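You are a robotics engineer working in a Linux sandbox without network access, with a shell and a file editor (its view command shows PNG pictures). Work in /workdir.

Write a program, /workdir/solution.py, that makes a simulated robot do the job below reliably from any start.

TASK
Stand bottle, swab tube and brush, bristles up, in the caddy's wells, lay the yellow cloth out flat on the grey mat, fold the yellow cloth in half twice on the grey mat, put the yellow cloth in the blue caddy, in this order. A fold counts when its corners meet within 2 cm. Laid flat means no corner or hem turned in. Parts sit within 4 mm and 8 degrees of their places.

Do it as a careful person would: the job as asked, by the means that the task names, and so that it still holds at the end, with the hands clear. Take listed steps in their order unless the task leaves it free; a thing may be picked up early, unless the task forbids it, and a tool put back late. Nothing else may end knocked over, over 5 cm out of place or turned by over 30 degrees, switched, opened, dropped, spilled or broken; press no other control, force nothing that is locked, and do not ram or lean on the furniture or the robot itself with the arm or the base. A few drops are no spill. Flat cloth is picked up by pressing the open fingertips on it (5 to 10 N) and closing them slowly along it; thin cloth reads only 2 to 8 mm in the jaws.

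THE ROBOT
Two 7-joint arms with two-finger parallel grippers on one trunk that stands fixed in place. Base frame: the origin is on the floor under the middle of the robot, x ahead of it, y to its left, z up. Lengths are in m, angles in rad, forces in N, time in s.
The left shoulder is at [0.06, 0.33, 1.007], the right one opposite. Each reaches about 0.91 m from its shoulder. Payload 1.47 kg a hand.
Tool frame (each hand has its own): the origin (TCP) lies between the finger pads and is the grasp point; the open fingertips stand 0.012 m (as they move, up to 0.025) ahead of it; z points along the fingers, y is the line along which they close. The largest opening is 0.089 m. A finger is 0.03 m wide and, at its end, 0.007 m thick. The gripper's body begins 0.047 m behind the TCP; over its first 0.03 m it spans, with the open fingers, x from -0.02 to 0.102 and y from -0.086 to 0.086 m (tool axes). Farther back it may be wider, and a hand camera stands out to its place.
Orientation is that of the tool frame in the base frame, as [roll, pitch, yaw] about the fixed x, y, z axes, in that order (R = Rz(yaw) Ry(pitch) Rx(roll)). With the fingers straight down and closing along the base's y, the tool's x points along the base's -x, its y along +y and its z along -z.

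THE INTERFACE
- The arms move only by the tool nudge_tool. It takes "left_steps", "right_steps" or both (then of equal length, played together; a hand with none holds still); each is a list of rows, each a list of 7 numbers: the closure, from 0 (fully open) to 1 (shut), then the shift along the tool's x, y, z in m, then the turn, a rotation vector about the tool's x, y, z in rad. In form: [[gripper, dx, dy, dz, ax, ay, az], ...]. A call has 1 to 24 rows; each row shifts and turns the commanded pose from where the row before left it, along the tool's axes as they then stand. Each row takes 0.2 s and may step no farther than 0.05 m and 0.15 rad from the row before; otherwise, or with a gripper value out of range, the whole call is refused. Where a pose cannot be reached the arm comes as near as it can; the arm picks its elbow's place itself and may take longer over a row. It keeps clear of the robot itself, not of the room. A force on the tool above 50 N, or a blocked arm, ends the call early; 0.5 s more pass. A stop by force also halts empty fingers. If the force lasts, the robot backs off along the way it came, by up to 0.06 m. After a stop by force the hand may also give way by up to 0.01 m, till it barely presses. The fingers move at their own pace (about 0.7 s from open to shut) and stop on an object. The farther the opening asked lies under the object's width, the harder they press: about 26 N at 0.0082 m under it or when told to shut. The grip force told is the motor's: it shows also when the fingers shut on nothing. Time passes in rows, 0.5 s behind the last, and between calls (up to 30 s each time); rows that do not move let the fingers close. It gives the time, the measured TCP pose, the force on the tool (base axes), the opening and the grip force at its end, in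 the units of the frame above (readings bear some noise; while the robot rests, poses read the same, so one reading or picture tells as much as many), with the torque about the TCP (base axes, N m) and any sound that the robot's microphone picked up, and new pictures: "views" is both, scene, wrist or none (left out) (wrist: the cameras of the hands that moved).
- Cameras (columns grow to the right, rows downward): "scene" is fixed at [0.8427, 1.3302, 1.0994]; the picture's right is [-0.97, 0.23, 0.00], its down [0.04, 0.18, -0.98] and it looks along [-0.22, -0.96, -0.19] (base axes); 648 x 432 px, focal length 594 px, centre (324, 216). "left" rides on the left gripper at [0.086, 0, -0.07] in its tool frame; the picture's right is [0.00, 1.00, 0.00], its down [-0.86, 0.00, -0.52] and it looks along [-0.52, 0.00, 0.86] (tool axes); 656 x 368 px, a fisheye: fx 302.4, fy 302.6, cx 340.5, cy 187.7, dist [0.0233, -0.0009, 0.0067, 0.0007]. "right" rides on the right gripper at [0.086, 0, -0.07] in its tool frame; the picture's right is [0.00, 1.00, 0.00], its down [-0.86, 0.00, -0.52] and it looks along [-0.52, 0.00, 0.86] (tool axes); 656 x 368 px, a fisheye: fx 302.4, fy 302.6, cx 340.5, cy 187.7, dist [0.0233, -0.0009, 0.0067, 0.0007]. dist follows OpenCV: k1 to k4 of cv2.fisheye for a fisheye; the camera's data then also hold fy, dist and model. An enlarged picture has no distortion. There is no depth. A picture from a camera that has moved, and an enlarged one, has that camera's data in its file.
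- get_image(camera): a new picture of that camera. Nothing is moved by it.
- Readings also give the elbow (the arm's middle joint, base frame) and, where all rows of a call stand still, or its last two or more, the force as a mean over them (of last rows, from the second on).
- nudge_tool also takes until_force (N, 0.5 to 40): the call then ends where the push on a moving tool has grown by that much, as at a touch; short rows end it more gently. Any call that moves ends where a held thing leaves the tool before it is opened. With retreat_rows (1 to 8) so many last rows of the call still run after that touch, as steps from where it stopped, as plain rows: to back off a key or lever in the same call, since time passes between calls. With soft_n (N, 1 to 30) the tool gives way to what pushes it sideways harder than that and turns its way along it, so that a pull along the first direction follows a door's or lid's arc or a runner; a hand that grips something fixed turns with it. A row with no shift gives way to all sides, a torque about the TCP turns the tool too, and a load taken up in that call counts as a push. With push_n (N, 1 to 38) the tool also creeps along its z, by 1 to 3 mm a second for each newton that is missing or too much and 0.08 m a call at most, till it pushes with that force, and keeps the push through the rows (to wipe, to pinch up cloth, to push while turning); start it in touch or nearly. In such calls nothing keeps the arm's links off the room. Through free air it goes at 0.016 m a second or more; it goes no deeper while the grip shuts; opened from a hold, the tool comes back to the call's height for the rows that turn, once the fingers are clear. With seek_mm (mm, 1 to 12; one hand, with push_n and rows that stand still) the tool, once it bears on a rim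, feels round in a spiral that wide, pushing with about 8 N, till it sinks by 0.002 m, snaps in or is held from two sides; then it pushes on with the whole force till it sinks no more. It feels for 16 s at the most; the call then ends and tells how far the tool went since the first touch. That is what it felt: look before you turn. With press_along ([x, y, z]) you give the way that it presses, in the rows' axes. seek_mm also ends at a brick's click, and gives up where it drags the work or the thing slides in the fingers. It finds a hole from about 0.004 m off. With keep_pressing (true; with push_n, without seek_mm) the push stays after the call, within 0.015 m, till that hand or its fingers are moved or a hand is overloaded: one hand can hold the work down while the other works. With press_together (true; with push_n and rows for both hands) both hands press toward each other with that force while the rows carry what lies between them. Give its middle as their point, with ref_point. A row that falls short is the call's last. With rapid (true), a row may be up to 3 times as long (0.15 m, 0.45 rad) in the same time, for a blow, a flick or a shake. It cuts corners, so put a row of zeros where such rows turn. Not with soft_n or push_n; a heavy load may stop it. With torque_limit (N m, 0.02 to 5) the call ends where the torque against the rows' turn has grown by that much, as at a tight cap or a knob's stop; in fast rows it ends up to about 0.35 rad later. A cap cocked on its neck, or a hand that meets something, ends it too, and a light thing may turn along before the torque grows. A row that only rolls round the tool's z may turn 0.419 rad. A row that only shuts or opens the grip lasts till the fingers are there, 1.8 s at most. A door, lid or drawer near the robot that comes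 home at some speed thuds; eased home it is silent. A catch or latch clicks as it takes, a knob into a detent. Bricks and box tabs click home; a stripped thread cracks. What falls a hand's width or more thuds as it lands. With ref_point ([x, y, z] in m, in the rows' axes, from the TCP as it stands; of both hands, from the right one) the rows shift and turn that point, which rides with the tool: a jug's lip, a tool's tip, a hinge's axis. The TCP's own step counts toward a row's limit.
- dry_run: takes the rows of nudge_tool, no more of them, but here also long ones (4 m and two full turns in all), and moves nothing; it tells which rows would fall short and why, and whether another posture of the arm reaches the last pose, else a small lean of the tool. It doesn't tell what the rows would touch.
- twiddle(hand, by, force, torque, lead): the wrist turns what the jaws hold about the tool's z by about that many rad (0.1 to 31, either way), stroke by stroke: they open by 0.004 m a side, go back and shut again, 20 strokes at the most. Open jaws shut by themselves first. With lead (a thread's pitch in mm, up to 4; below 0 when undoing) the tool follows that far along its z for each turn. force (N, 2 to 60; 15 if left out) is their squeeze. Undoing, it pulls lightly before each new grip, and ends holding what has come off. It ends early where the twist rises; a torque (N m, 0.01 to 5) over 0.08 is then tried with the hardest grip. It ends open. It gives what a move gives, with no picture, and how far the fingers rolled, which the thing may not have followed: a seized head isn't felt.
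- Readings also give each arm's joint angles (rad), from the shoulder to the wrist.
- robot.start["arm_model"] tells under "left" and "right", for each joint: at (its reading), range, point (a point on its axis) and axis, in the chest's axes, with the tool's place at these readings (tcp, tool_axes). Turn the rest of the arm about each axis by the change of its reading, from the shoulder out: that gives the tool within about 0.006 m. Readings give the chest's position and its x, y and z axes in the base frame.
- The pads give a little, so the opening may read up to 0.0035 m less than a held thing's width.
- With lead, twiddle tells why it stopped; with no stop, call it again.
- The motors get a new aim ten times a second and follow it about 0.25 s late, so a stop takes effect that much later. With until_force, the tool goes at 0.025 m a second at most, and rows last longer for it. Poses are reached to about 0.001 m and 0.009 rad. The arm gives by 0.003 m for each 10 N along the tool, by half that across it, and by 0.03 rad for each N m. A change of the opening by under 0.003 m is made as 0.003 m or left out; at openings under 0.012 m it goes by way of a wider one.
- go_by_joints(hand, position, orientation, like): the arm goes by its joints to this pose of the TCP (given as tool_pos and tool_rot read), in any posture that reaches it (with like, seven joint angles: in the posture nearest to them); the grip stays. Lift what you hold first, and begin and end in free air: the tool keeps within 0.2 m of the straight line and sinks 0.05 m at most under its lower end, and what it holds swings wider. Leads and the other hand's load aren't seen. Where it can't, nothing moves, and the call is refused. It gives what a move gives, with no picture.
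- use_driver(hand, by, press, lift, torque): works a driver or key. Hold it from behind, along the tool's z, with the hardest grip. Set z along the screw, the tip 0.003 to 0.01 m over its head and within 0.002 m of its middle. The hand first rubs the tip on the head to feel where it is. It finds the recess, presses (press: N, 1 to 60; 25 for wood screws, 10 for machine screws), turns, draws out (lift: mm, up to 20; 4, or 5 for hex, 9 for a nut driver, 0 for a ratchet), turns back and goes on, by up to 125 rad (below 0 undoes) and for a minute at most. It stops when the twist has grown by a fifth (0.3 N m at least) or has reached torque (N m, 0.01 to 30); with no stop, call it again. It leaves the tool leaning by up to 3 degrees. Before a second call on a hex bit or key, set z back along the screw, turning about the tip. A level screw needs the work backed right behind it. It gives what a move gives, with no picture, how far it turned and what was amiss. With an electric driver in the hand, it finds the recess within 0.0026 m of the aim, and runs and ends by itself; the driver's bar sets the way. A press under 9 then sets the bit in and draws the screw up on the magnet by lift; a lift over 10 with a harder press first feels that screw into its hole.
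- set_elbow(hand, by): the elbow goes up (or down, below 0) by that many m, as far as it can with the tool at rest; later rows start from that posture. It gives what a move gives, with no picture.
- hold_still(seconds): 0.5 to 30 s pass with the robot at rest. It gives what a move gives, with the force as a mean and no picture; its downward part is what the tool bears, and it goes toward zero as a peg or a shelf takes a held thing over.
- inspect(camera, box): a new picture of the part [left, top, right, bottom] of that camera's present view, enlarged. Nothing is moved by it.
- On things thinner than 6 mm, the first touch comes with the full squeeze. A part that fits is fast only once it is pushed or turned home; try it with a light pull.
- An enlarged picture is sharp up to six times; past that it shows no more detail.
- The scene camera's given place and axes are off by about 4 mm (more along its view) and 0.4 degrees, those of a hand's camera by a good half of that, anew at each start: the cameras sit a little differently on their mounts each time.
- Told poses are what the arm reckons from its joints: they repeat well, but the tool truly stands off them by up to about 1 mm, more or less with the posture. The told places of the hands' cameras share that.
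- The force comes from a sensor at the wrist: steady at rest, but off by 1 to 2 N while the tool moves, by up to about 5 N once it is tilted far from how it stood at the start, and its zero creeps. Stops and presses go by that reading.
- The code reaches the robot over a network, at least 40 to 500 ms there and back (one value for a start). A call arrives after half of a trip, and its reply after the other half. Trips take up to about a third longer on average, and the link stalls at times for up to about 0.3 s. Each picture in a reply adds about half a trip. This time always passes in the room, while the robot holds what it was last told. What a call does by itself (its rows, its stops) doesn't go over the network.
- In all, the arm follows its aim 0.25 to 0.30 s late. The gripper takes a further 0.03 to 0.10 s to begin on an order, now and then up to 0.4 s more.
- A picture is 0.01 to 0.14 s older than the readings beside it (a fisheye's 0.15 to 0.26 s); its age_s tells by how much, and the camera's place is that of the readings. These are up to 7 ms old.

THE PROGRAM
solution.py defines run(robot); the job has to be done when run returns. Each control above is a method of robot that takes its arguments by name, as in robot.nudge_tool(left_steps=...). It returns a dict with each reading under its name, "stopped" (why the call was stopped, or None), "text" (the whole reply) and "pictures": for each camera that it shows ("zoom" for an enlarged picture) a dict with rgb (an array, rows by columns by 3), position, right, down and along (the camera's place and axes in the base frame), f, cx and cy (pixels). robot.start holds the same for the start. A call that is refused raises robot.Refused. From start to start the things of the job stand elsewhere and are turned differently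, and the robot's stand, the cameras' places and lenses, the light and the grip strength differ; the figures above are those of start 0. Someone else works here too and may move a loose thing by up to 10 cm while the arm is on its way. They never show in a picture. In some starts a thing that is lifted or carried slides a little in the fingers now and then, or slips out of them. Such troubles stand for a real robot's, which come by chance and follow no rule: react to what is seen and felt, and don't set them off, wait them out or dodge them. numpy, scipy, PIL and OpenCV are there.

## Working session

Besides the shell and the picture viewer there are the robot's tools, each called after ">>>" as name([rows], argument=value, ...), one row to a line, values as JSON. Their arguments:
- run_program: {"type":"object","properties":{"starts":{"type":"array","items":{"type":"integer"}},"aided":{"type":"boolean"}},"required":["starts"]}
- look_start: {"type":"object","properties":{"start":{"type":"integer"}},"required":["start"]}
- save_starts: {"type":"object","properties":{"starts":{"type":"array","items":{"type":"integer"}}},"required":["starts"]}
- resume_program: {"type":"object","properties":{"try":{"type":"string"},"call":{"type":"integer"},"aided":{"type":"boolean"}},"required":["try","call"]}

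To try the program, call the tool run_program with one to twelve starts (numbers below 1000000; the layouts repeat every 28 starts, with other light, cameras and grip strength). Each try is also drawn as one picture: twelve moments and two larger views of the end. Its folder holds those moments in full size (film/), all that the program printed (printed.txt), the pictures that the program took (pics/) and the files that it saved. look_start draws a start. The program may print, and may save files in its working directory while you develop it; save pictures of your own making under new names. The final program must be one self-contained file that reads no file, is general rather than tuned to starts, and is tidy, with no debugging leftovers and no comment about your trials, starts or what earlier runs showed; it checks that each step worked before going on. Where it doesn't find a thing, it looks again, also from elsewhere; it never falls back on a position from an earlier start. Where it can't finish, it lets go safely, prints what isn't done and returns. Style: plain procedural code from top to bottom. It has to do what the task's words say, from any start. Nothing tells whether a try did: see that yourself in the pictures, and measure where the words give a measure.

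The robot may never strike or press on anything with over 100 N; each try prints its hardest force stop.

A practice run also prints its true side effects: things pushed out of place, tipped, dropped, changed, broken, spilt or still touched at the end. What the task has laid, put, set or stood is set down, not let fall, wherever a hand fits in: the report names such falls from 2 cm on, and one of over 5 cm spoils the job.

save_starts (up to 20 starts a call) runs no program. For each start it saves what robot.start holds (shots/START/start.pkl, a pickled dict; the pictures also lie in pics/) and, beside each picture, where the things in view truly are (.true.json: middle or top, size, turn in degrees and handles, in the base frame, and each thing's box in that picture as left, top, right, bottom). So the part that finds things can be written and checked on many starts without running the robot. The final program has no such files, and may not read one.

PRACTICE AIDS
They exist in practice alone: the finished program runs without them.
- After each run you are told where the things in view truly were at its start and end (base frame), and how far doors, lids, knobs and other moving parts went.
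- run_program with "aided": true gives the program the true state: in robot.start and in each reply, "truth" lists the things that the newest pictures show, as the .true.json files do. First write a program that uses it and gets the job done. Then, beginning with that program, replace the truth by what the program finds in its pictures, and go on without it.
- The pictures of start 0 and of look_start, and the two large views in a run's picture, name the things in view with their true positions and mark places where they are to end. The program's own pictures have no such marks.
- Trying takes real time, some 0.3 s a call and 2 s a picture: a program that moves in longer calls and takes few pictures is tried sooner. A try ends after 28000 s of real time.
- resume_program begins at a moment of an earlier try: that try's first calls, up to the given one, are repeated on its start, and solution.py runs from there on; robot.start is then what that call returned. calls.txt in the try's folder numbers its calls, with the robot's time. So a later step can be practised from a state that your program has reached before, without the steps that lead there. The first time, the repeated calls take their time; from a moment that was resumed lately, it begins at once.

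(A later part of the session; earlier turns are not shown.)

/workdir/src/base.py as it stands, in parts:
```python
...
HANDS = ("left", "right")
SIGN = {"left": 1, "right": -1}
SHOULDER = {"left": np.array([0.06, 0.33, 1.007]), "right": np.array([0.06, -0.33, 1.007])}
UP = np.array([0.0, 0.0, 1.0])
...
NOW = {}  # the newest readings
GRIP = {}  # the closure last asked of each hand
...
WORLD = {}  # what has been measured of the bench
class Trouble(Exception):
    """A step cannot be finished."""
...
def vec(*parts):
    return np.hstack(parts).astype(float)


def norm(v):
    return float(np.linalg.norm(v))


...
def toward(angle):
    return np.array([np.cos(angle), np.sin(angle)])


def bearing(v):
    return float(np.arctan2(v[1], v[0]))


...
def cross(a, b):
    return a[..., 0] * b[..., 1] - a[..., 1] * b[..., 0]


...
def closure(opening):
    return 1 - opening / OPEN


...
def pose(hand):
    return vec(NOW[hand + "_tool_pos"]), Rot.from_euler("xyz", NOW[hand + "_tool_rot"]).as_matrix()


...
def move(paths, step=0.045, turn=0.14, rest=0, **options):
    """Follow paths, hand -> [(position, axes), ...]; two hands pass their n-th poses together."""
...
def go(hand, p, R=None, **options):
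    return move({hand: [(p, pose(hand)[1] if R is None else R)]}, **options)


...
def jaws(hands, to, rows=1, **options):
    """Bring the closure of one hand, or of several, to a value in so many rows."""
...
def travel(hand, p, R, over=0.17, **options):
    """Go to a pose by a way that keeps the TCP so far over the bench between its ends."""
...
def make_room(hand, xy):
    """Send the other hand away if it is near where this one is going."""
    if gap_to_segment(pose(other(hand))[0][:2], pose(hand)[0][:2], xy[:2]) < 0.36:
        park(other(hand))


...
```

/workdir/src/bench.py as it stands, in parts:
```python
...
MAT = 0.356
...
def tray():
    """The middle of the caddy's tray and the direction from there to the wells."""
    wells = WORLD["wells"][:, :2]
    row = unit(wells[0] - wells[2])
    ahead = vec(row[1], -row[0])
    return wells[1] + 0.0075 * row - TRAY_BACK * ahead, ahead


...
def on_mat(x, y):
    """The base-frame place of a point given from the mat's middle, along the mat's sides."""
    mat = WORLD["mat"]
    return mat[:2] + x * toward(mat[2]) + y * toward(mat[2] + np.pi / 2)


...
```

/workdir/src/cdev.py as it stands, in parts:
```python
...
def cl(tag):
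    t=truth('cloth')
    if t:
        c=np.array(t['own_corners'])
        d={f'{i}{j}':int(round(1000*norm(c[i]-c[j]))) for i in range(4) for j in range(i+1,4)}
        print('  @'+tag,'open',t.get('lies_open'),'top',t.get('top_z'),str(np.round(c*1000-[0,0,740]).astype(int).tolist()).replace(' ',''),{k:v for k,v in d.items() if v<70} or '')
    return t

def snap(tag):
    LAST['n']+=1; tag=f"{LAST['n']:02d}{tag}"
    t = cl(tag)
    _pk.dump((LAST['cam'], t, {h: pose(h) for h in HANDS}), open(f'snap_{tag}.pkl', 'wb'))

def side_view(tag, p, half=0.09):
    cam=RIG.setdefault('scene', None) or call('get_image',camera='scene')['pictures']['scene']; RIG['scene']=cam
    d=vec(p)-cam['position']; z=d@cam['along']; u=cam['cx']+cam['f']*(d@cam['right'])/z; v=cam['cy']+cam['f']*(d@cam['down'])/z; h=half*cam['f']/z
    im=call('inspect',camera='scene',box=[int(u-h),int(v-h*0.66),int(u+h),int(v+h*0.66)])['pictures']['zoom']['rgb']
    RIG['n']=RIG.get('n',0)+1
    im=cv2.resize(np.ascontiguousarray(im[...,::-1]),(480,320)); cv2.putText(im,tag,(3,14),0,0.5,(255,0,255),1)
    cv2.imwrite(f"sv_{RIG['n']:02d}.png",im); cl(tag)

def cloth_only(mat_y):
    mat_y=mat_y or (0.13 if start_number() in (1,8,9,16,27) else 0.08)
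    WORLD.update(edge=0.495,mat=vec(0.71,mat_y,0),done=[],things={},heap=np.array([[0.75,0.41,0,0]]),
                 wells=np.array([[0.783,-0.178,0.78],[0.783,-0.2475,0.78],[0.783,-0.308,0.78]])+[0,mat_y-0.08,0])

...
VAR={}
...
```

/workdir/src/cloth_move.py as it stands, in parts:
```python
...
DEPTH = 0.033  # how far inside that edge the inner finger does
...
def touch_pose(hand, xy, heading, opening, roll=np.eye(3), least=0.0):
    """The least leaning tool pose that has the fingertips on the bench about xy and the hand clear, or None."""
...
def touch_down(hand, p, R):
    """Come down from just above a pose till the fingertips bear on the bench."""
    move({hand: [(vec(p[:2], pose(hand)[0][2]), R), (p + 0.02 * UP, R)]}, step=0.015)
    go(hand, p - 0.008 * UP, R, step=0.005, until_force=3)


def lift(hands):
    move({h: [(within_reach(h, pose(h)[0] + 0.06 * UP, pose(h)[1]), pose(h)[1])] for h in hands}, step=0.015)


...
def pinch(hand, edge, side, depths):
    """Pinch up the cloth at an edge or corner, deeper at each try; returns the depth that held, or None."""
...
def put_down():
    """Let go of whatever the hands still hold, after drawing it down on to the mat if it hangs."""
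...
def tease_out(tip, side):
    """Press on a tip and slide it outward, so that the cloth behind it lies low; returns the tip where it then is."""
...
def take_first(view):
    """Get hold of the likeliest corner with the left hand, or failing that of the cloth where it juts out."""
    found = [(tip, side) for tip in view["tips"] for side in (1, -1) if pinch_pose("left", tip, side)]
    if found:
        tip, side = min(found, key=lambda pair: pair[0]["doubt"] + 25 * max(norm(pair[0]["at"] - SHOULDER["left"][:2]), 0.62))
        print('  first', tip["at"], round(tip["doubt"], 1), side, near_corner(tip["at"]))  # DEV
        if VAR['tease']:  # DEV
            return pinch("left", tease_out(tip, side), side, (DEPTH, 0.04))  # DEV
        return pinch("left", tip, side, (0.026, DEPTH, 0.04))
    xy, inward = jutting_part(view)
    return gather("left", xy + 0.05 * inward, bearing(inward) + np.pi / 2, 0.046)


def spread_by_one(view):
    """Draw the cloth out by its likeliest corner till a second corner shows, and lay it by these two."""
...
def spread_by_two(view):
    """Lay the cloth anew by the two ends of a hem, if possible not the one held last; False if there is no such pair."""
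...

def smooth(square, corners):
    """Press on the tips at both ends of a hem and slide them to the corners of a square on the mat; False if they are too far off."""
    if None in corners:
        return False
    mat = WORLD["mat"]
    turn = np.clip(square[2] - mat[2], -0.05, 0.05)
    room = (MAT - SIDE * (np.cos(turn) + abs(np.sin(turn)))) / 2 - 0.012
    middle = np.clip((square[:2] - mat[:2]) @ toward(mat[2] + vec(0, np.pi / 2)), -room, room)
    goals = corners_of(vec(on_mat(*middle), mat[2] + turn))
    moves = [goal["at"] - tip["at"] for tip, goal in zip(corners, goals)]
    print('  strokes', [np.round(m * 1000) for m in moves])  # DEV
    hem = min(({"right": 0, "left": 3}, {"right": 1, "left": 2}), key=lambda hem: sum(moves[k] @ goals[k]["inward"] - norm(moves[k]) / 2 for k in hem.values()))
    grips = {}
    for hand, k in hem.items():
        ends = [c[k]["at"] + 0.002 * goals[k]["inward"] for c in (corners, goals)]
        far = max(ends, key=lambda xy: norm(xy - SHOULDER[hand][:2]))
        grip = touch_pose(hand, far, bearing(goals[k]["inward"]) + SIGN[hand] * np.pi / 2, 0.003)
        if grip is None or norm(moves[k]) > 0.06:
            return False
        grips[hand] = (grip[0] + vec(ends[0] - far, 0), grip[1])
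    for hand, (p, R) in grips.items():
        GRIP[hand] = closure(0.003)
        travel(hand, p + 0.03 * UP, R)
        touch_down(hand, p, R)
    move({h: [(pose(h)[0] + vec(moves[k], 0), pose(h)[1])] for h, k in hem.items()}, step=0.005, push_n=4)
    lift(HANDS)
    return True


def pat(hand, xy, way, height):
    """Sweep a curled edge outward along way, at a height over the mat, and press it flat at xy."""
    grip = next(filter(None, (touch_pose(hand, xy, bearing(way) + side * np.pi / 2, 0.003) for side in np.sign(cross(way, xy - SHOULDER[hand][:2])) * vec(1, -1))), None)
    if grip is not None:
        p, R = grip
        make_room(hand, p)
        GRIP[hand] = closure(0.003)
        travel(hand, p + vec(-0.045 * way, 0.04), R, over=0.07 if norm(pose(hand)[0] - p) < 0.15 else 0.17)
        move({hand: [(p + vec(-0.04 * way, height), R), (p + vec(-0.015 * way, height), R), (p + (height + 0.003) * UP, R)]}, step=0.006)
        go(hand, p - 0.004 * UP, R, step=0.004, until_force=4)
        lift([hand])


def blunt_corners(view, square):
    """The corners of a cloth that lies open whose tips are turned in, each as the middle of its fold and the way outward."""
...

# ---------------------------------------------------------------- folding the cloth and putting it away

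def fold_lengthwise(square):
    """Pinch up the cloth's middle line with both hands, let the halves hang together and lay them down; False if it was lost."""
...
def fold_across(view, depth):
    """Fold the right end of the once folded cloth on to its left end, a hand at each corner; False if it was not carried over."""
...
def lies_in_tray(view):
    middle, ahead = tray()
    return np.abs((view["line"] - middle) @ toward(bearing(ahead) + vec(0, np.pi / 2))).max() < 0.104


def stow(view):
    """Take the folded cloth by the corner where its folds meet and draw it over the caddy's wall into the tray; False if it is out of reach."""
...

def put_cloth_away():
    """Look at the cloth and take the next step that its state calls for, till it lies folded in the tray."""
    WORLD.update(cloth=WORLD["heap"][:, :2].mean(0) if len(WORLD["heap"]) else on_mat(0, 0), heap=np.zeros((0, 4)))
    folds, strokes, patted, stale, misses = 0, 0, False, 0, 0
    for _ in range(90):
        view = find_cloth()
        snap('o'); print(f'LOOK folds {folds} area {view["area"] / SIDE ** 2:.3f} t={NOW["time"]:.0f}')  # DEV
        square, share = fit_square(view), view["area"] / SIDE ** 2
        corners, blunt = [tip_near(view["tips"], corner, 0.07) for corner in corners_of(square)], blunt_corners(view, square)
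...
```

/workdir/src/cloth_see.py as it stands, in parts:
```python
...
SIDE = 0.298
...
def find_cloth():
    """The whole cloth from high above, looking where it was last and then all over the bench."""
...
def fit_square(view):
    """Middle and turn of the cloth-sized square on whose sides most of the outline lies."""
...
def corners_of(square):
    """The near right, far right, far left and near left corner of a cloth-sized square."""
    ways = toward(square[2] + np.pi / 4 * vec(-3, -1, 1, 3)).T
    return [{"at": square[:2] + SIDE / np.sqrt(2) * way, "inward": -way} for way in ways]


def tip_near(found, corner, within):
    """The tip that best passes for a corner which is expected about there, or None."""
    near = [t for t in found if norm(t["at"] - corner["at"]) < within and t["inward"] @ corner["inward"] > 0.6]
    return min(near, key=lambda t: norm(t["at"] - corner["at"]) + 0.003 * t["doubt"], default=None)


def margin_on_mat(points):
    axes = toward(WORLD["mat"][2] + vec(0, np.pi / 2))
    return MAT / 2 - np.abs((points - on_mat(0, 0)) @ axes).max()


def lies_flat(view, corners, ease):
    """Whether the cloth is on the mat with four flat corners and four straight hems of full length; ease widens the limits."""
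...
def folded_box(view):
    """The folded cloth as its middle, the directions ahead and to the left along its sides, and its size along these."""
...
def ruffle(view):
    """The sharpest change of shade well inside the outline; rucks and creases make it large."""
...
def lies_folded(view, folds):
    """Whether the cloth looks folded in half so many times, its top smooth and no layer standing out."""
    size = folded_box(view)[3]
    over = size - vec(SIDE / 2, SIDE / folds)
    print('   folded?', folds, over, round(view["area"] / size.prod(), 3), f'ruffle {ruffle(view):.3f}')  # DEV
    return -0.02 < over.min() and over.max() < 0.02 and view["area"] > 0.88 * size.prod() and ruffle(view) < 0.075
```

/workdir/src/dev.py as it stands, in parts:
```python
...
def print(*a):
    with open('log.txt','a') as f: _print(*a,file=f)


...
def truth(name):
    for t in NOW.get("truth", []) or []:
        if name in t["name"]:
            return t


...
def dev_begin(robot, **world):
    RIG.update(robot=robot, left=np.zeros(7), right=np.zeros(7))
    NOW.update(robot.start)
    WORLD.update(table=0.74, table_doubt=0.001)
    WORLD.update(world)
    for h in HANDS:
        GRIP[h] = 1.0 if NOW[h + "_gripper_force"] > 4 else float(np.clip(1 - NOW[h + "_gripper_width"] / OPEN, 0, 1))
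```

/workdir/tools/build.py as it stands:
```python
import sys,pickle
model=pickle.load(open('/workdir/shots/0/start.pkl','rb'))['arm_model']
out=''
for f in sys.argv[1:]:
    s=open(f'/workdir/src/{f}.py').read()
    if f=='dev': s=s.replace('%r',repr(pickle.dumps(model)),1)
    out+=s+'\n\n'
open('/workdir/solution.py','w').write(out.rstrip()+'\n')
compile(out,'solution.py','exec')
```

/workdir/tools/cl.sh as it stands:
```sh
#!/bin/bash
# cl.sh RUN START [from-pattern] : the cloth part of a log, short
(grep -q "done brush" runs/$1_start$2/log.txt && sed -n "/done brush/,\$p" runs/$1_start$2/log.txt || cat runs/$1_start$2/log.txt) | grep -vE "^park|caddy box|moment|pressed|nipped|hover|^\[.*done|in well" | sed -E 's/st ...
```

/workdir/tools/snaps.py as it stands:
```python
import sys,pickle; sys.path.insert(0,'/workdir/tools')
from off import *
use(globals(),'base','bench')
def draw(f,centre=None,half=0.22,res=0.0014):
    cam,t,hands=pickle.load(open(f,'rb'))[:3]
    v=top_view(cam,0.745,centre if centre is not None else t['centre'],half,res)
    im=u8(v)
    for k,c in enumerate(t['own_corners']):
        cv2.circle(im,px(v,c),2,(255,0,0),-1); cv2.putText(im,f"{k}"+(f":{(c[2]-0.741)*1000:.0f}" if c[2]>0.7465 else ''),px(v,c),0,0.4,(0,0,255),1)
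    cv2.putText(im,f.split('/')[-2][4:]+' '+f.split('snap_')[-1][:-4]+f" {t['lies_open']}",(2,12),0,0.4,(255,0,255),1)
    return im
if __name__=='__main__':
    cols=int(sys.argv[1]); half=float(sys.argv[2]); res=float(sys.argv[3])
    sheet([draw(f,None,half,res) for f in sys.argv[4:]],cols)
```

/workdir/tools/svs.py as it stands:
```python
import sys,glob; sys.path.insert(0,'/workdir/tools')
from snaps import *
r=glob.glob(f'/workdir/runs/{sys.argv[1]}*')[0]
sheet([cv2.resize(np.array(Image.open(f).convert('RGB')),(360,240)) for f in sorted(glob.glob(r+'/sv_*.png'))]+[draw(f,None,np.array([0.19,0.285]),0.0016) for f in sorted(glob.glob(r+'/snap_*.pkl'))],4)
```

```bash
cd /workdir; python3 - <<'EOF'
s=open('src/cloth_move.py').read()
old=s[s.index('def smooth(square'):s.index('def pat(hand')]
new='''def slide(strokes):
    """Press on the cloth with shut fingers and slide it, hand -> (from, to, heading); False if that is out of reach."""
    grips = {}
    for hand, (start, end, heading) in strokes.items():
        far = max((start, end), key=lambda xy: norm(xy - SHOULDER[hand][:2]))
        grip = touch_pose(hand, far, heading, 0.003)
        if grip is None:
            return False
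        grips[hand] = (grip[0] + vec(start - far, 0), grip[1])
    for hand, (p, R) in grips.items():
        GRIP[hand] = closure(0.003)
        travel(hand, p + 0.03 * UP, R)
        touch_down(hand, p, R)
    move({h: [(pose(h)[0] + vec(end - start, 0), pose(h)[1])] for h, (start, end, _) in strokes.items()}, step=0.005, push_n=4)
    lift(strokes)
    return True


def smooth(square, corners):
    """Slide the tips at both ends of a hem to the corners of a square on the mat; False if they are too far off."""
    if None in corners:
        return False
    mat = WORLD["mat"]
    turn = np.clip(square[2] - mat[2], -0.05, 0.05)
    room = (MAT - SIDE * (np.cos(turn) + abs(np.sin(turn)))) / 2 - 0.012
    middle = np.clip((square[:2] - mat[:2]) @ toward(mat[2] + vec(0, np.pi / 2)), -room, room)
    goals = corners_of(vec(on_mat(*middle), mat[2] + turn))
    moves = [goal["at"] - tip["at"] for tip, goal in zip(corners, goals)]
    print('  strokes', [np.round(m * 1000) for m in moves])  # DEV
    hem = min(({"right": 0, "left": 3}, {"right": 1, "left": 2}), key=lambda hem: sum(moves[k] @ goals[k]["inward"] - norm(moves[k]) / 2 for k in hem.values()))
    return max(norm(moves[k]) for k in hem.values()) < 0.07 and slide(
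        {h: (*(c[k]["at"] + 0.002 * goals[k]["inward"] for c in (corners, goals)), bearing(goals[k]["inward"]) + SIGN[h] * np.pi / 2) for h, k in hem.items()})


def unhook(square, xy):
    """Slide the hem with a corner turned under at xy off the mat and back, so that the mat's edge turns the corner out."""
    way, left = toward(square[2]) * np.sign((xy - square[:2]) @ toward(square[2])), toward(square[2] + np.pi / 2)
    by = (MAT / 2 - SIDE / 2 + VAR['over'] - (square[:2] - on_mat(0, 0)) @ way) * way
    out, back = ({h: square[:2] + along * way + SIGN[h] * (SIDE / 2 - 0.018) * left for h in HANDS} for along in (SIDE / 2 - 0.065, 0.02 - SIDE / 2))
    if slide({h: (xy, xy + by, 0.0) for h, xy in out.items()}):
        cl('out'); VAR['view']('out')  # DEV
        slide({h: (xy + by, xy, 0.0) for h, xy in back.items()})
        cl('back'); VAR['view']('back')  # DEV


'''
s=s.replace(old,new)
open('src/cloth_move.py','w').write(s)
EOF
cat > src/c32.py <<'EOF'
def state():
    view = find_cloth(); snap('o'); square = fit_square(view)
    corners=[tip_near(view["tips"], corner, 0.07) for corner in corners_of(square)]; lies_flat(view,corners,1); print('  blunt',blunt_corners(view,square))
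    return view, square, corners

def run(robot):
    dev_begin(robot); t0=_tm.time(); K=1
    VAR.update(over=0.04,view=lambda tag: side_view(tag,vec(truth('cloth')['own_corners'][K]),0.07))
    cloth_only(0.08); WORLD.update(heap=np.zeros((0,4)), cloth=vec(0.7,0.08))
    view,square,corners=state()
    unhook(square, vec(truth('cloth')['own_corners'][K][:2]))
    view,square,corners=state()
    print('real',_tm.time()-t0)
EOF
python3 tools/build.py base bench items cloth_see cloth_move dev cdev c32
```

```text
(no output)
```

>>> resume_program(try="083_start49", call=65, aided=true)

```text
start 49: the program ran to its end; ended at 184 s after 24 calls; force stops 0; side effects: none; picture: runs/084_start49/film.png
truly, at the start (base frame, m): flux cleaner bottle middle [0.544, 0.303, 0.79], turned -148.0 degrees; swab tube middle [0.524, 0.404, 0.784], turned 0.0 degrees; flux brush middle [0.562, 0.514, 0.747], turned -175.0 degrees; yellow cloth middle [0.754, 0.369, 0.758], its own corners [[0.78, 0.403, 0.741], [0.832, 0.339, 0.753], [0.798, 0.313, 0.786], [0.642, 0.447, 0.741]], 27% lying open; grey mat top [0.71, 0.08, 0.742], turned -90.0 degrees; blue caddy top [0.647, -0.24, 0.744], turned -90.0 degrees
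truly, at the end (base frame, m): flux cleaner bottle middle [0.544, 0.303, 0.79], turned -148.0 degrees; swab tube middle [0.524, 0.404, 0.784], turned 0.0 degrees; flux brush middle [0.562, 0.514, 0.747], turned -175.0 degrees; yellow cloth middle [0.721, 0.058, 0.743], its own corners [[0.866, 0.211, 0.746], [0.854, -0.069, 0.743], [0.577, -0.089, 0.743], [0.57, 0.201, 0.743]], 100% lying open; grey mat top [0.71, 0.08, 0.742], turned -90.0 degrees; blue caddy top [0.647, -0.24, 0.744], turned -90.0 degrees
```

```bash
cd /workdir; bash tools/cl.sh 084 49 200 | uniq; python3 tools/svs.py 084
```

```text
 @01o [[865,213,6],[840,-58,6],[591,-92,3],[576,195,3]] 
 flat? [.278 .253 .295 .283] dent .027 skew .017 margin .010 [2.7, 3.4, 0.9, 3.4]
 blunt []
 @out [[913,211,9],[878,-57,7],[629,-87,3],[620,198,3]] 
 @back [[866,211,6],[854,-69,3],[577,-89,3],[570,201,3]] 
 @02o [[866,211,6],[854,-69,3],[577,-89,3],[570,201,3]] 
 flat? [.283 .294 .266 .289] dent .024 skew .017 margin .011 [1.8, 4.7, 1.0, 1.6]
 blunt [(([ .855, -.071]), ([ .728, -.685]))]
real 72.30671787261963
```

View /workdir/out/t.jpg

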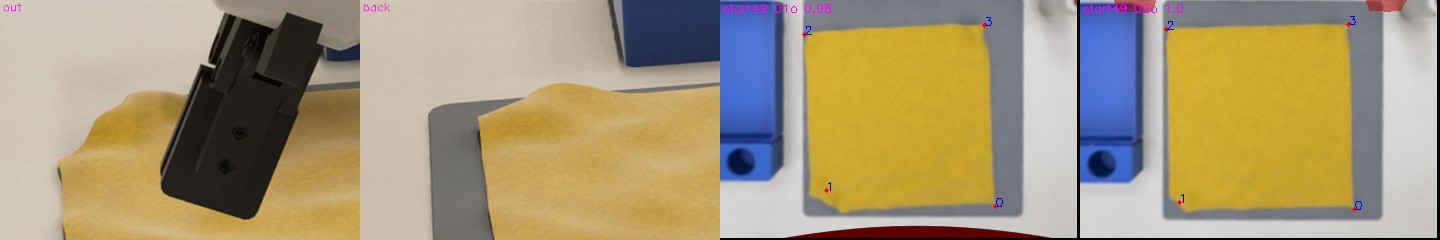

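```bash
cd /workdir; sed -i 's/for along in (SIDE \/ 2 - 0.065, /for along in (SIDE \/ 2 - 0.11, /' src/cloth_move.py; python3 - <<'EOF'
s=open('src/c32.py').read()
s=s.replace("over=0.04","over=0.07").replace("    print('real'","    smooth(square,corners); VAR['view']('stroked'); view,square,corners=state()\n    print('real'")
open('src/c32.py','w').write(s)
EOF
python3 tools/build.py base bench items cloth_see cloth_move dev cdev c32
```

```text
(no output)
```

>>> resume_program(try="083_start49", call=65, aided=true)

```text
start 49: the program ran to its end; ended at 209 s after 36 calls; force stops 0; side effects: none; picture: runs/085_start49/film.png
truly, at the start (base frame, m): flux cleaner bottle middle [0.544, 0.303, 0.79], turned -148.0 degrees; swab tube middle [0.524, 0.404, 0.784], turned 0.0 degrees; flux brush middle [0.562, 0.514, 0.747], turned -175.0 degrees; yellow cloth middle [0.754, 0.369, 0.758], its own corners [[0.78, 0.403, 0.741], [0.832, 0.339, 0.753], [0.798, 0.313, 0.786], [0.642, 0.447, 0.741]], 27% lying open; grey mat top [0.71, 0.08, 0.742], turned -90.0 degrees; blue caddy top [0.647, -0.24, 0.744], turned -90.0 degrees
truly, at the end (base frame, m): flux cleaner bottle middle [0.544, 0.303, 0.79], turned -148.0 degrees; swab tube middle [0.524, 0.404, 0.784], turned 0.0 degrees; flux brush middle [0.562, 0.514, 0.747], turned -175.0 degrees; yellow cloth middle [0.71, 0.065, 0.743], its own corners [[0.865, 0.206, 0.748], [0.851, -0.088, 0.743], [0.556, -0.075, 0.743], [0.569, 0.221, 0.743]], 100% lying open; grey mat top [0.71, 0.08, 0.742], turned -90.0 degrees; blue caddy top [0.647, -0.24, 0.744], turned -90.0 degrees
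```

```bash
cd /workdir; bash tools/cl.sh 085 49 200 | uniq; python3 tools/svs.py 085
```

```text
 @01o [[865,213,6],[840,-58,6],[591,-92,3],[576,195,3]] 
 flat? [.277 .254 .295 .283] dent .027 skew .017 margin .010 [2.6, 3.5, 1.0, 3.0]
 blunt []
 @out [[912,211,14],[894,-54,5],[648,-81,3],[651,203,3]] 
 @back [[868,201,8],[860,-93,3],[566,-83,3],[573,206,3]] 
 @02o [[868,201,8],[860,-93,3],[566,-83,3],[573,206,3]] 
 flat? [.284 .288 .289 .290] dent .004 skew .007 margin .009 [1.9, 1.5, 1.0, 1.5]
 blunt []
 strokes [([-9., 8.]), ([0., 3.]), ([ 2., 11.]), ([-5., 22.])]
 @stroked [[865,206,8],[851,-88,3],[556,-75,3],[569,221,3]] 
 @03o [[865,206,8],[851,-88,3],[556,-75,3],[569,221,3]] 
 flat? [.291 0.29 .289 .291] dent .003 skew .004 margin .014 [1.2, 1.4, 1.1, 0.7]
 blunt []
real 163.81169366836548
```

View /workdir/out/t.jpg

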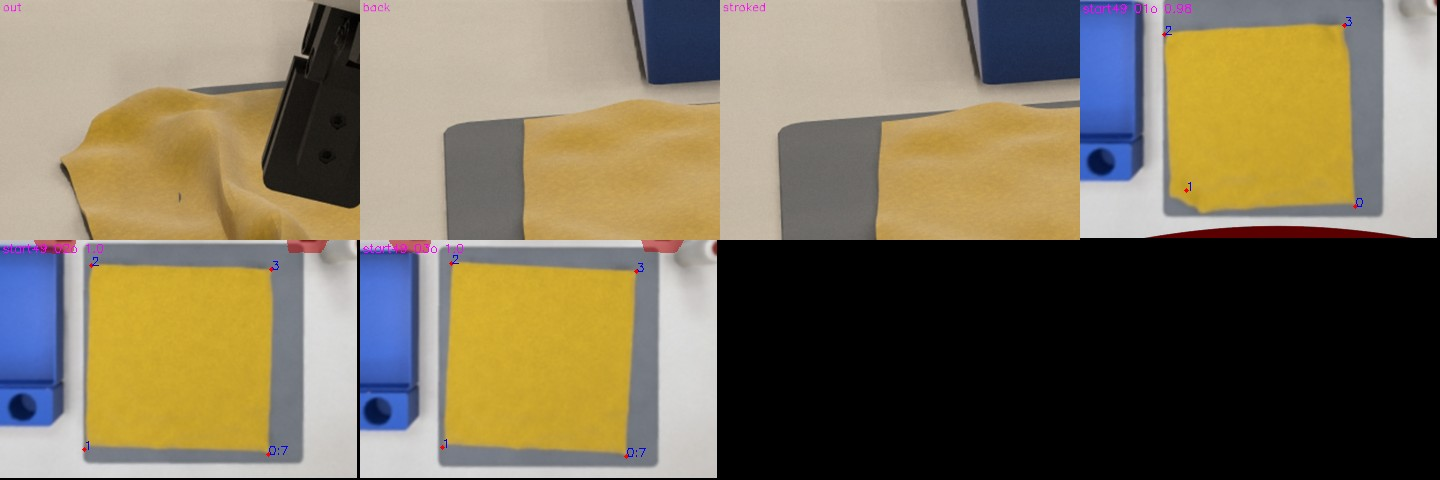

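```bash
cd /workdir; bash tools/cl.sh 083 15 150 | grep -E "flat\?|@1[2-9]o" | tail -6; python3 - <<'EOF'
s=open('src/cloth_move.py').read()
old=s[s.index('def unhook(square'):s.index('# ---------------------------------------------------------------- folding')]
new='''def unhook(square, xy):
    """Slide the hem whose corner at xy is turned under off the mat and back, so that the mat's edge turns the corner out."""
    way, left = toward(square[2]) * np.sign((xy - square[:2]) @ toward(square[2])), toward(square[2] + np.pi / 2)
    by = (MAT / 2 - SIDE / 2 + 0.075 - (square[:2] - on_mat(0, 0)) @ way) * way

    def pair(along, start, end):
        spots = {h: square[:2] + along * way + SIGN[h] * (SIDE / 2 - 0.02) * left for h in HANDS}
        return {h: (xy + start * by, xy + end * by, 0.0) for h, xy in spots.items()}

    print('  unhook', xy)  # DEV
    return any(slide(pair(SIDE / 2 - behind, 0, 1)) for behind in (0.07, 0.09, 0.11, 0.13)) and slide(pair(0.02 - SIDE / 2, 1, 0))


def pat(hand, xy, way, height):
    """Sweep a curled edge outward along way, at a height over the mat, and press it flat at xy."""
    grip = next(filter(None, (touch_pose(hand, xy, bearing(way) + side * np.pi / 2, 0.003) for side in np.sign(cross(way, xy - SHOULDER[hand][:2])) * vec(1, -1))), None)
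    if grip is not None:
        p, R = grip
        make_room(hand, p)
        GRIP[hand] = closure(0.003)
        travel(hand, p + vec(-0.078 * way, 0.045), R, over=0.07 if norm(pose(hand)[0] - p) < 0.2 else 0.17)
        move({hand: [(p + vec(-0.075 * way, height), R), (p + vec(-0.012 * way, height), R), (p + (height + 0.002) * UP, R)]}, step=0.008)
        go(hand, p - 0.004 * UP, R, step=0.004, until_force=4)
        jaws(hand, GRIP[hand], rows=3, push_n=6)
        lift([hand])
    return grip is not None


def tidy(view, square, corners, count):
    """Give a cloth that lies nearly flat one more touch, after so many others; False if none can be given."""
    gaps = [((view["line"] - corner["at"]) @ corner["inward"]).min() for corner in corners_of(square)]
    gap, corner = max(((gap * (tip is None or tip["doubt"] > 2.6), corner) for gap, tip, corner in zip(gaps, corners, corners_of(square))), key=lambda pair: pair[0])
    print('   gaps', np.round(gaps, 3))  # DEV
    if gap > 0.008 and count == 5:
        print('  sweep', corner["at"])  # DEV
        hand = "left" if corner["at"][1] > square[1] or corner["at"][0] > square[0] else "right"
        return pat(hand, corner["at"] + 0.008 * corner["inward"], -corner["inward"], 0.004)
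    return gap > 0.008 and count % 2 == 1 and unhook(square, corner["at"]) or smooth(square, corners)


'''
s=s.replace(old,new)
old=s[s.index('def put_cloth_away'):]
new='''def flatten_end(view):
    """Sweep the pinched end of the folded cloth open and press it flat."""
    middle, ahead, left, size = folded_box(view)
    for along in (size[0] / 2 - VAR['place'], 0.022 - size[0] / 2, size[0] / 2 - 0.017):
        pat("left", middle + along * ahead + (size[1] / 2 - 0.009) * left, left, 0.008)
        cl('patted')  # DEV


def put_cloth_away():
    """Look at the cloth and take the next step that its state calls for, till it lies folded in the tray."""
    WORLD.update(cloth=WORLD["heap"][:, :2].mean(0) if len(WORLD["heap"]) else on_mat(0, 0), heap=np.zeros((0, 4)))
    folds, touches, lays = 0, 0, 0  # touches counts what has been tried since the last lay or fold
    for _ in range(120):
        view = find_cloth()
        snap('o'); print(f'LOOK folds {folds} area {view["area"] / SIDE ** 2:.3f} t={NOW["time"]:.0f}')  # DEV
        square = fit_square(view)
        corners = [tip_near(view["tips"], corner, 0.07) for corner in corners_of(square)]
        folded, rough = folds in (1, 2) and lies_folded(view, folds), ruffle(view)
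        touches += 1
        if folds == 2 and folded and rough < 0.12 and lies_in_tray(view):
            return
        if folds == 2 and folded and (touches == 1 or touches <= 3 and rough > 0.075):
            flatten_end(view)
        elif folds == 2 and folded and rough < 0.12 and stow(view):
            pass
        elif folds == 1 and folded and rough < 0.075 and touches <= 3 and margin_on_mat(view["line"]) > 0:
            if fold_across(view, 0.041 + 0.003 * touches):
                folds, touches = 2, 0
        elif lies_flat(view, corners, min(0.93 + 0.07 * touches + 0.15 * max(lays - 2, 0), 1.65)):
            folds, touches, lays = int(fold_lengthwise(square)), 0, 0
        elif not (view["area"] > 0.89 * SIDE ** 2 and touches <= 9 and tidy(view, square, corners, touches - 1)):
            if folds or not spread_by_two(view):
                spread_by_one(view)
            folds, touches, lays = 0, 0, lays + 1
        put_down()
    raise Trouble("the yellow cloth did not come to lie folded in the caddy")
'''
s=s.replace(old,new)
s=s.replace('''        if VAR['tease']:  # DEV
            return pinch("left", tease_out(tip, side), side, (DEPTH, 0.04))  # DEV
        return pinch("left", tip, side, (0.026, DEPTH, 0.04))
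''','''        return pinch("left", tease_out(tip, side), side, (DEPTH, 0.04, 0.052))
''')
open('src/cloth_move.py','w').write(s)
s=open('src/cloth_see.py').read()
s=s.replace('''"""Whether the cloth looks folded in half so many times, its top smooth and no layer standing out."""''','''"""Whether the cloth has the outline of one folded in half so many times, with no layer standing out."""''')
s=s.replace('''over.max() < 0.02 and view["area"] > 0.88 * size.prod() and ruffle(view) < 0.075''','''over.max() < 0.016 and view["area"] > 0.88 * size.prod()''')
open('src/cloth_see.py','w').write(s)
EOF
grep -n "def get_ready" -A32 src/items.py src/bench.py | cut -d- -f3- | cut -c1-190; grep -h "LOOK folds 0" runs/071_start{14,17,18,22}/log.txt | awk '{printf "%s ", $5}'
```

```text
 @15o [[843,-84,3],[843,209,3],[552,215,6],[571,-63,13]] 
 flat? [.296 .272 .293 .289] dent .019 skew .016 margin .016 [4.8, 1.9, 2.0, 0.9]
 @16o [[822,-99,3],[840,195,3],[550,218,6],[552,-60,12]] 
 flat? [.294 .277 0.295 .291] dent .017 skew .019 margin -.000 [4.9, 1.4, 2.1, 0.8]
 @17o [[822,-99,3],[840,195,3],[550,218,6],[539,-67,20]] 
 flat? [.290 .285 .295 0.29 ] dent .010 skew .016 margin .000 [3.9, 1.4, 2.2, 1.0]
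src/items.py:462:def get_ready():
    """Bring the arms into their plain posture and measure the bench, the mat and the caddy."""
    for hand in HANDS:
        unwind(hand, *view_pose(hand, *next(survey_poses(hand))))
    find_mat()
    WORLD["table"] = feel_height("right", on_mat(-0.11, -0.11)) - 0.002
    WORLD["table_doubt"] = 0.0005
    print('table', WORLD["table"], WORLD["mat"], WORLD["edge"])  # DEV
    calibrate_on_wells()
    note_obstacles(look("left", *next(survey_poses("left"))))
0.308 0.958 0.984 0.986 0.295 0.545 0.450 0.941 0.951 0.952 0.953 0.955 0.955 0.956 0.966 0.964 0.963 0.963 0.963 0.963 0.965 0.282 0.975 0.993 0.314 0.968 0.986 
```

```bash
cd /workdir; ls; ls src tools; wc -l src/*.py; cat src/d1.py; cat src/main.py
```

```text
out
pics
runs
shots
solution.py
src
start0
tools
src:
base.py
bench.py
c1.py
c10.py
c11.py
c12.py
c13.py
c14.py
c15.py
c16.py
c17.py
c18.py
c19.py
c2.py
c20.py
c21.py
c22.py
c23.py
c24.py
c25.py
c26.py
c27.py
c28.py
c29.py
c3.py
c30.py
c31.py
c32.py
c4.py
c5.py
c6.py
c7.py
c8.py
c9.py
cdev.py
cloth_move.py
cloth_see.py
d1.py
dev.py
e1.py
e2.py
e3.py
e4.py
e5.py
e6.py
e7.py
e8.py
items.py
main.py
old_cloth_move.py
old_cloth_move10.py
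old_cloth_move11.py
old_cloth_move12.py
old_cloth_move2.py
old_cloth_move3.py
old_cloth_move4.py
old_cloth_move5.py
old_cloth_move6.py
old_cloth_move7.py
old_cloth_move8.py
old_cloth_move9.py
old_cloth_see11.py

tools:
badc.py
blunt.py
build.py
c4.py
cl.sh
corn.py
corner.py
f2.sh
f3.py
f4.py
finger.py
first.py
first2.py
geo.py
h2.py
h3.py
h4.py
h5.py
hang.py
kin.py
kites.py
l.sh
last.sh
lg.sh
mont.py
off.py
packets.py
seq.sh
snaps.py
sq.sh
stack.py
summ.py
sv.py
svs.py
t1.py
tipdata.py
tips2.py
zoomc.py
   330 src/base.py
   186 src/bench.py
    44 src/c1.py
    48 src/c10.py
    29 src/c11.py
    47 src/c12.py
    32 src/c13.py
    41 src/c14.py
    40 src/c15.py
    51 src/c16.py
    17 src/c17.py
    26 src/c18.py
    21 src/c19.py
    42 src/c2.py
    21 src/c20.py
    20 src/c21.py
    14 src/c22.py
    25 src/c23.py
    21 src/c24.py
    17 src/c25.py
    11 src/c26.py
    24 src/c27.py
    29 src/c28.py
    58 src/c29.py
    23 src/c3.py
    13 src/c30.py
    22 src/c31.py
    14 src/c32.py
    21 src/c4.py
    23 src/c5.py
    33 src/c6.py
    18 src/c7.py
    19 src/c8.py
    16 src/c9.py
    57 src/cdev.py
   564 src/cloth_move.py
   160 src/cloth_see.py
    11 src/d1.py
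    34 src/dev.py
    26 src/e1.py
    24 src/e2.py
    16 src/e3.py
    17 src/e4.py
    12 src/e5.py
     9 src/e6.py
    24 src/e7.py
    13 src/e8.py
   471 src/items.py
    37 src/main.py
   130 src/old_cloth_move.py
   574 src/old_cloth_move10.py
   577 src/old_cloth_move11.py
   539 src/old_cloth_move12.py
   397 src/old_cloth_move2.py
   413 src/old_cloth_move3.py
   432 src/old_cloth_move4.py
   434 src/old_cloth_move5.py
   480 src/old_cloth_move6.py
   534 src/old_cloth_move7.py
   510 src/old_cloth_move8.py
   539 src/old_cloth_move9.py
   183 src/old_cloth_see11.py
  8613 total
def dev_setup(robot):
    VAR.update(t0=_tm.time(), limit=1000, short=0.007)
    print(VAR)

def dev_end():
    cl('end'); print('real', _tm.time()-VAR['t0'], 'sim', NOW['time'])

_find_cloth=find_cloth
def find_cloth():
    if NOW['time']>VAR['limit']: raise Trouble('dev limit')
    return _find_cloth()
# ---------------------------------------------------------------- the job

def let_go_of_all():
    """Set down whatever a hand still holds and take both hands clear."""
    for hand in HANDS:
        if GRIP[hand] == 1 and width(hand) > 0.01:
            set_down(hand, "bottle")
    if "wells" in WORLD:
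        put_down()
    for hand in HANDS:
        park(hand)


def run(robot):
    RIG.update(robot=robot, left=np.zeros(7), right=np.zeros(7))
    NOW.update(robot.start)
    GRIP.update(left=0.0, right=0.0)
    WORLD.update(table=0.74, table_doubt=0.01, done=[], things={}, heap=np.zeros((0, 4)))
    dev_setup(robot)  # DEV
    try:
        get_ready()
        for name in ITEMS:
            put_away(name)
            show('done ' + name)  # DEV
        put_cloth_away()
        WORLD["done"].append("yellow cloth")
        find_wells_again()
        for name in ITEMS:
            if not in_well(name):
                WORLD["done"].remove(name)
                put_away(name)
    except (Trouble, robot.Refused) as trouble:
        print("Stopped:", trouble)
    let_go_of_all()
    left_over = [name for name in [*ITEMS, "yellow cloth"] if name not in WORLD["done"]]
    print("Not put away: " + ", ".join(left_over) if left_over else "All is in the caddy.")
    dev_end()  # DEV
```

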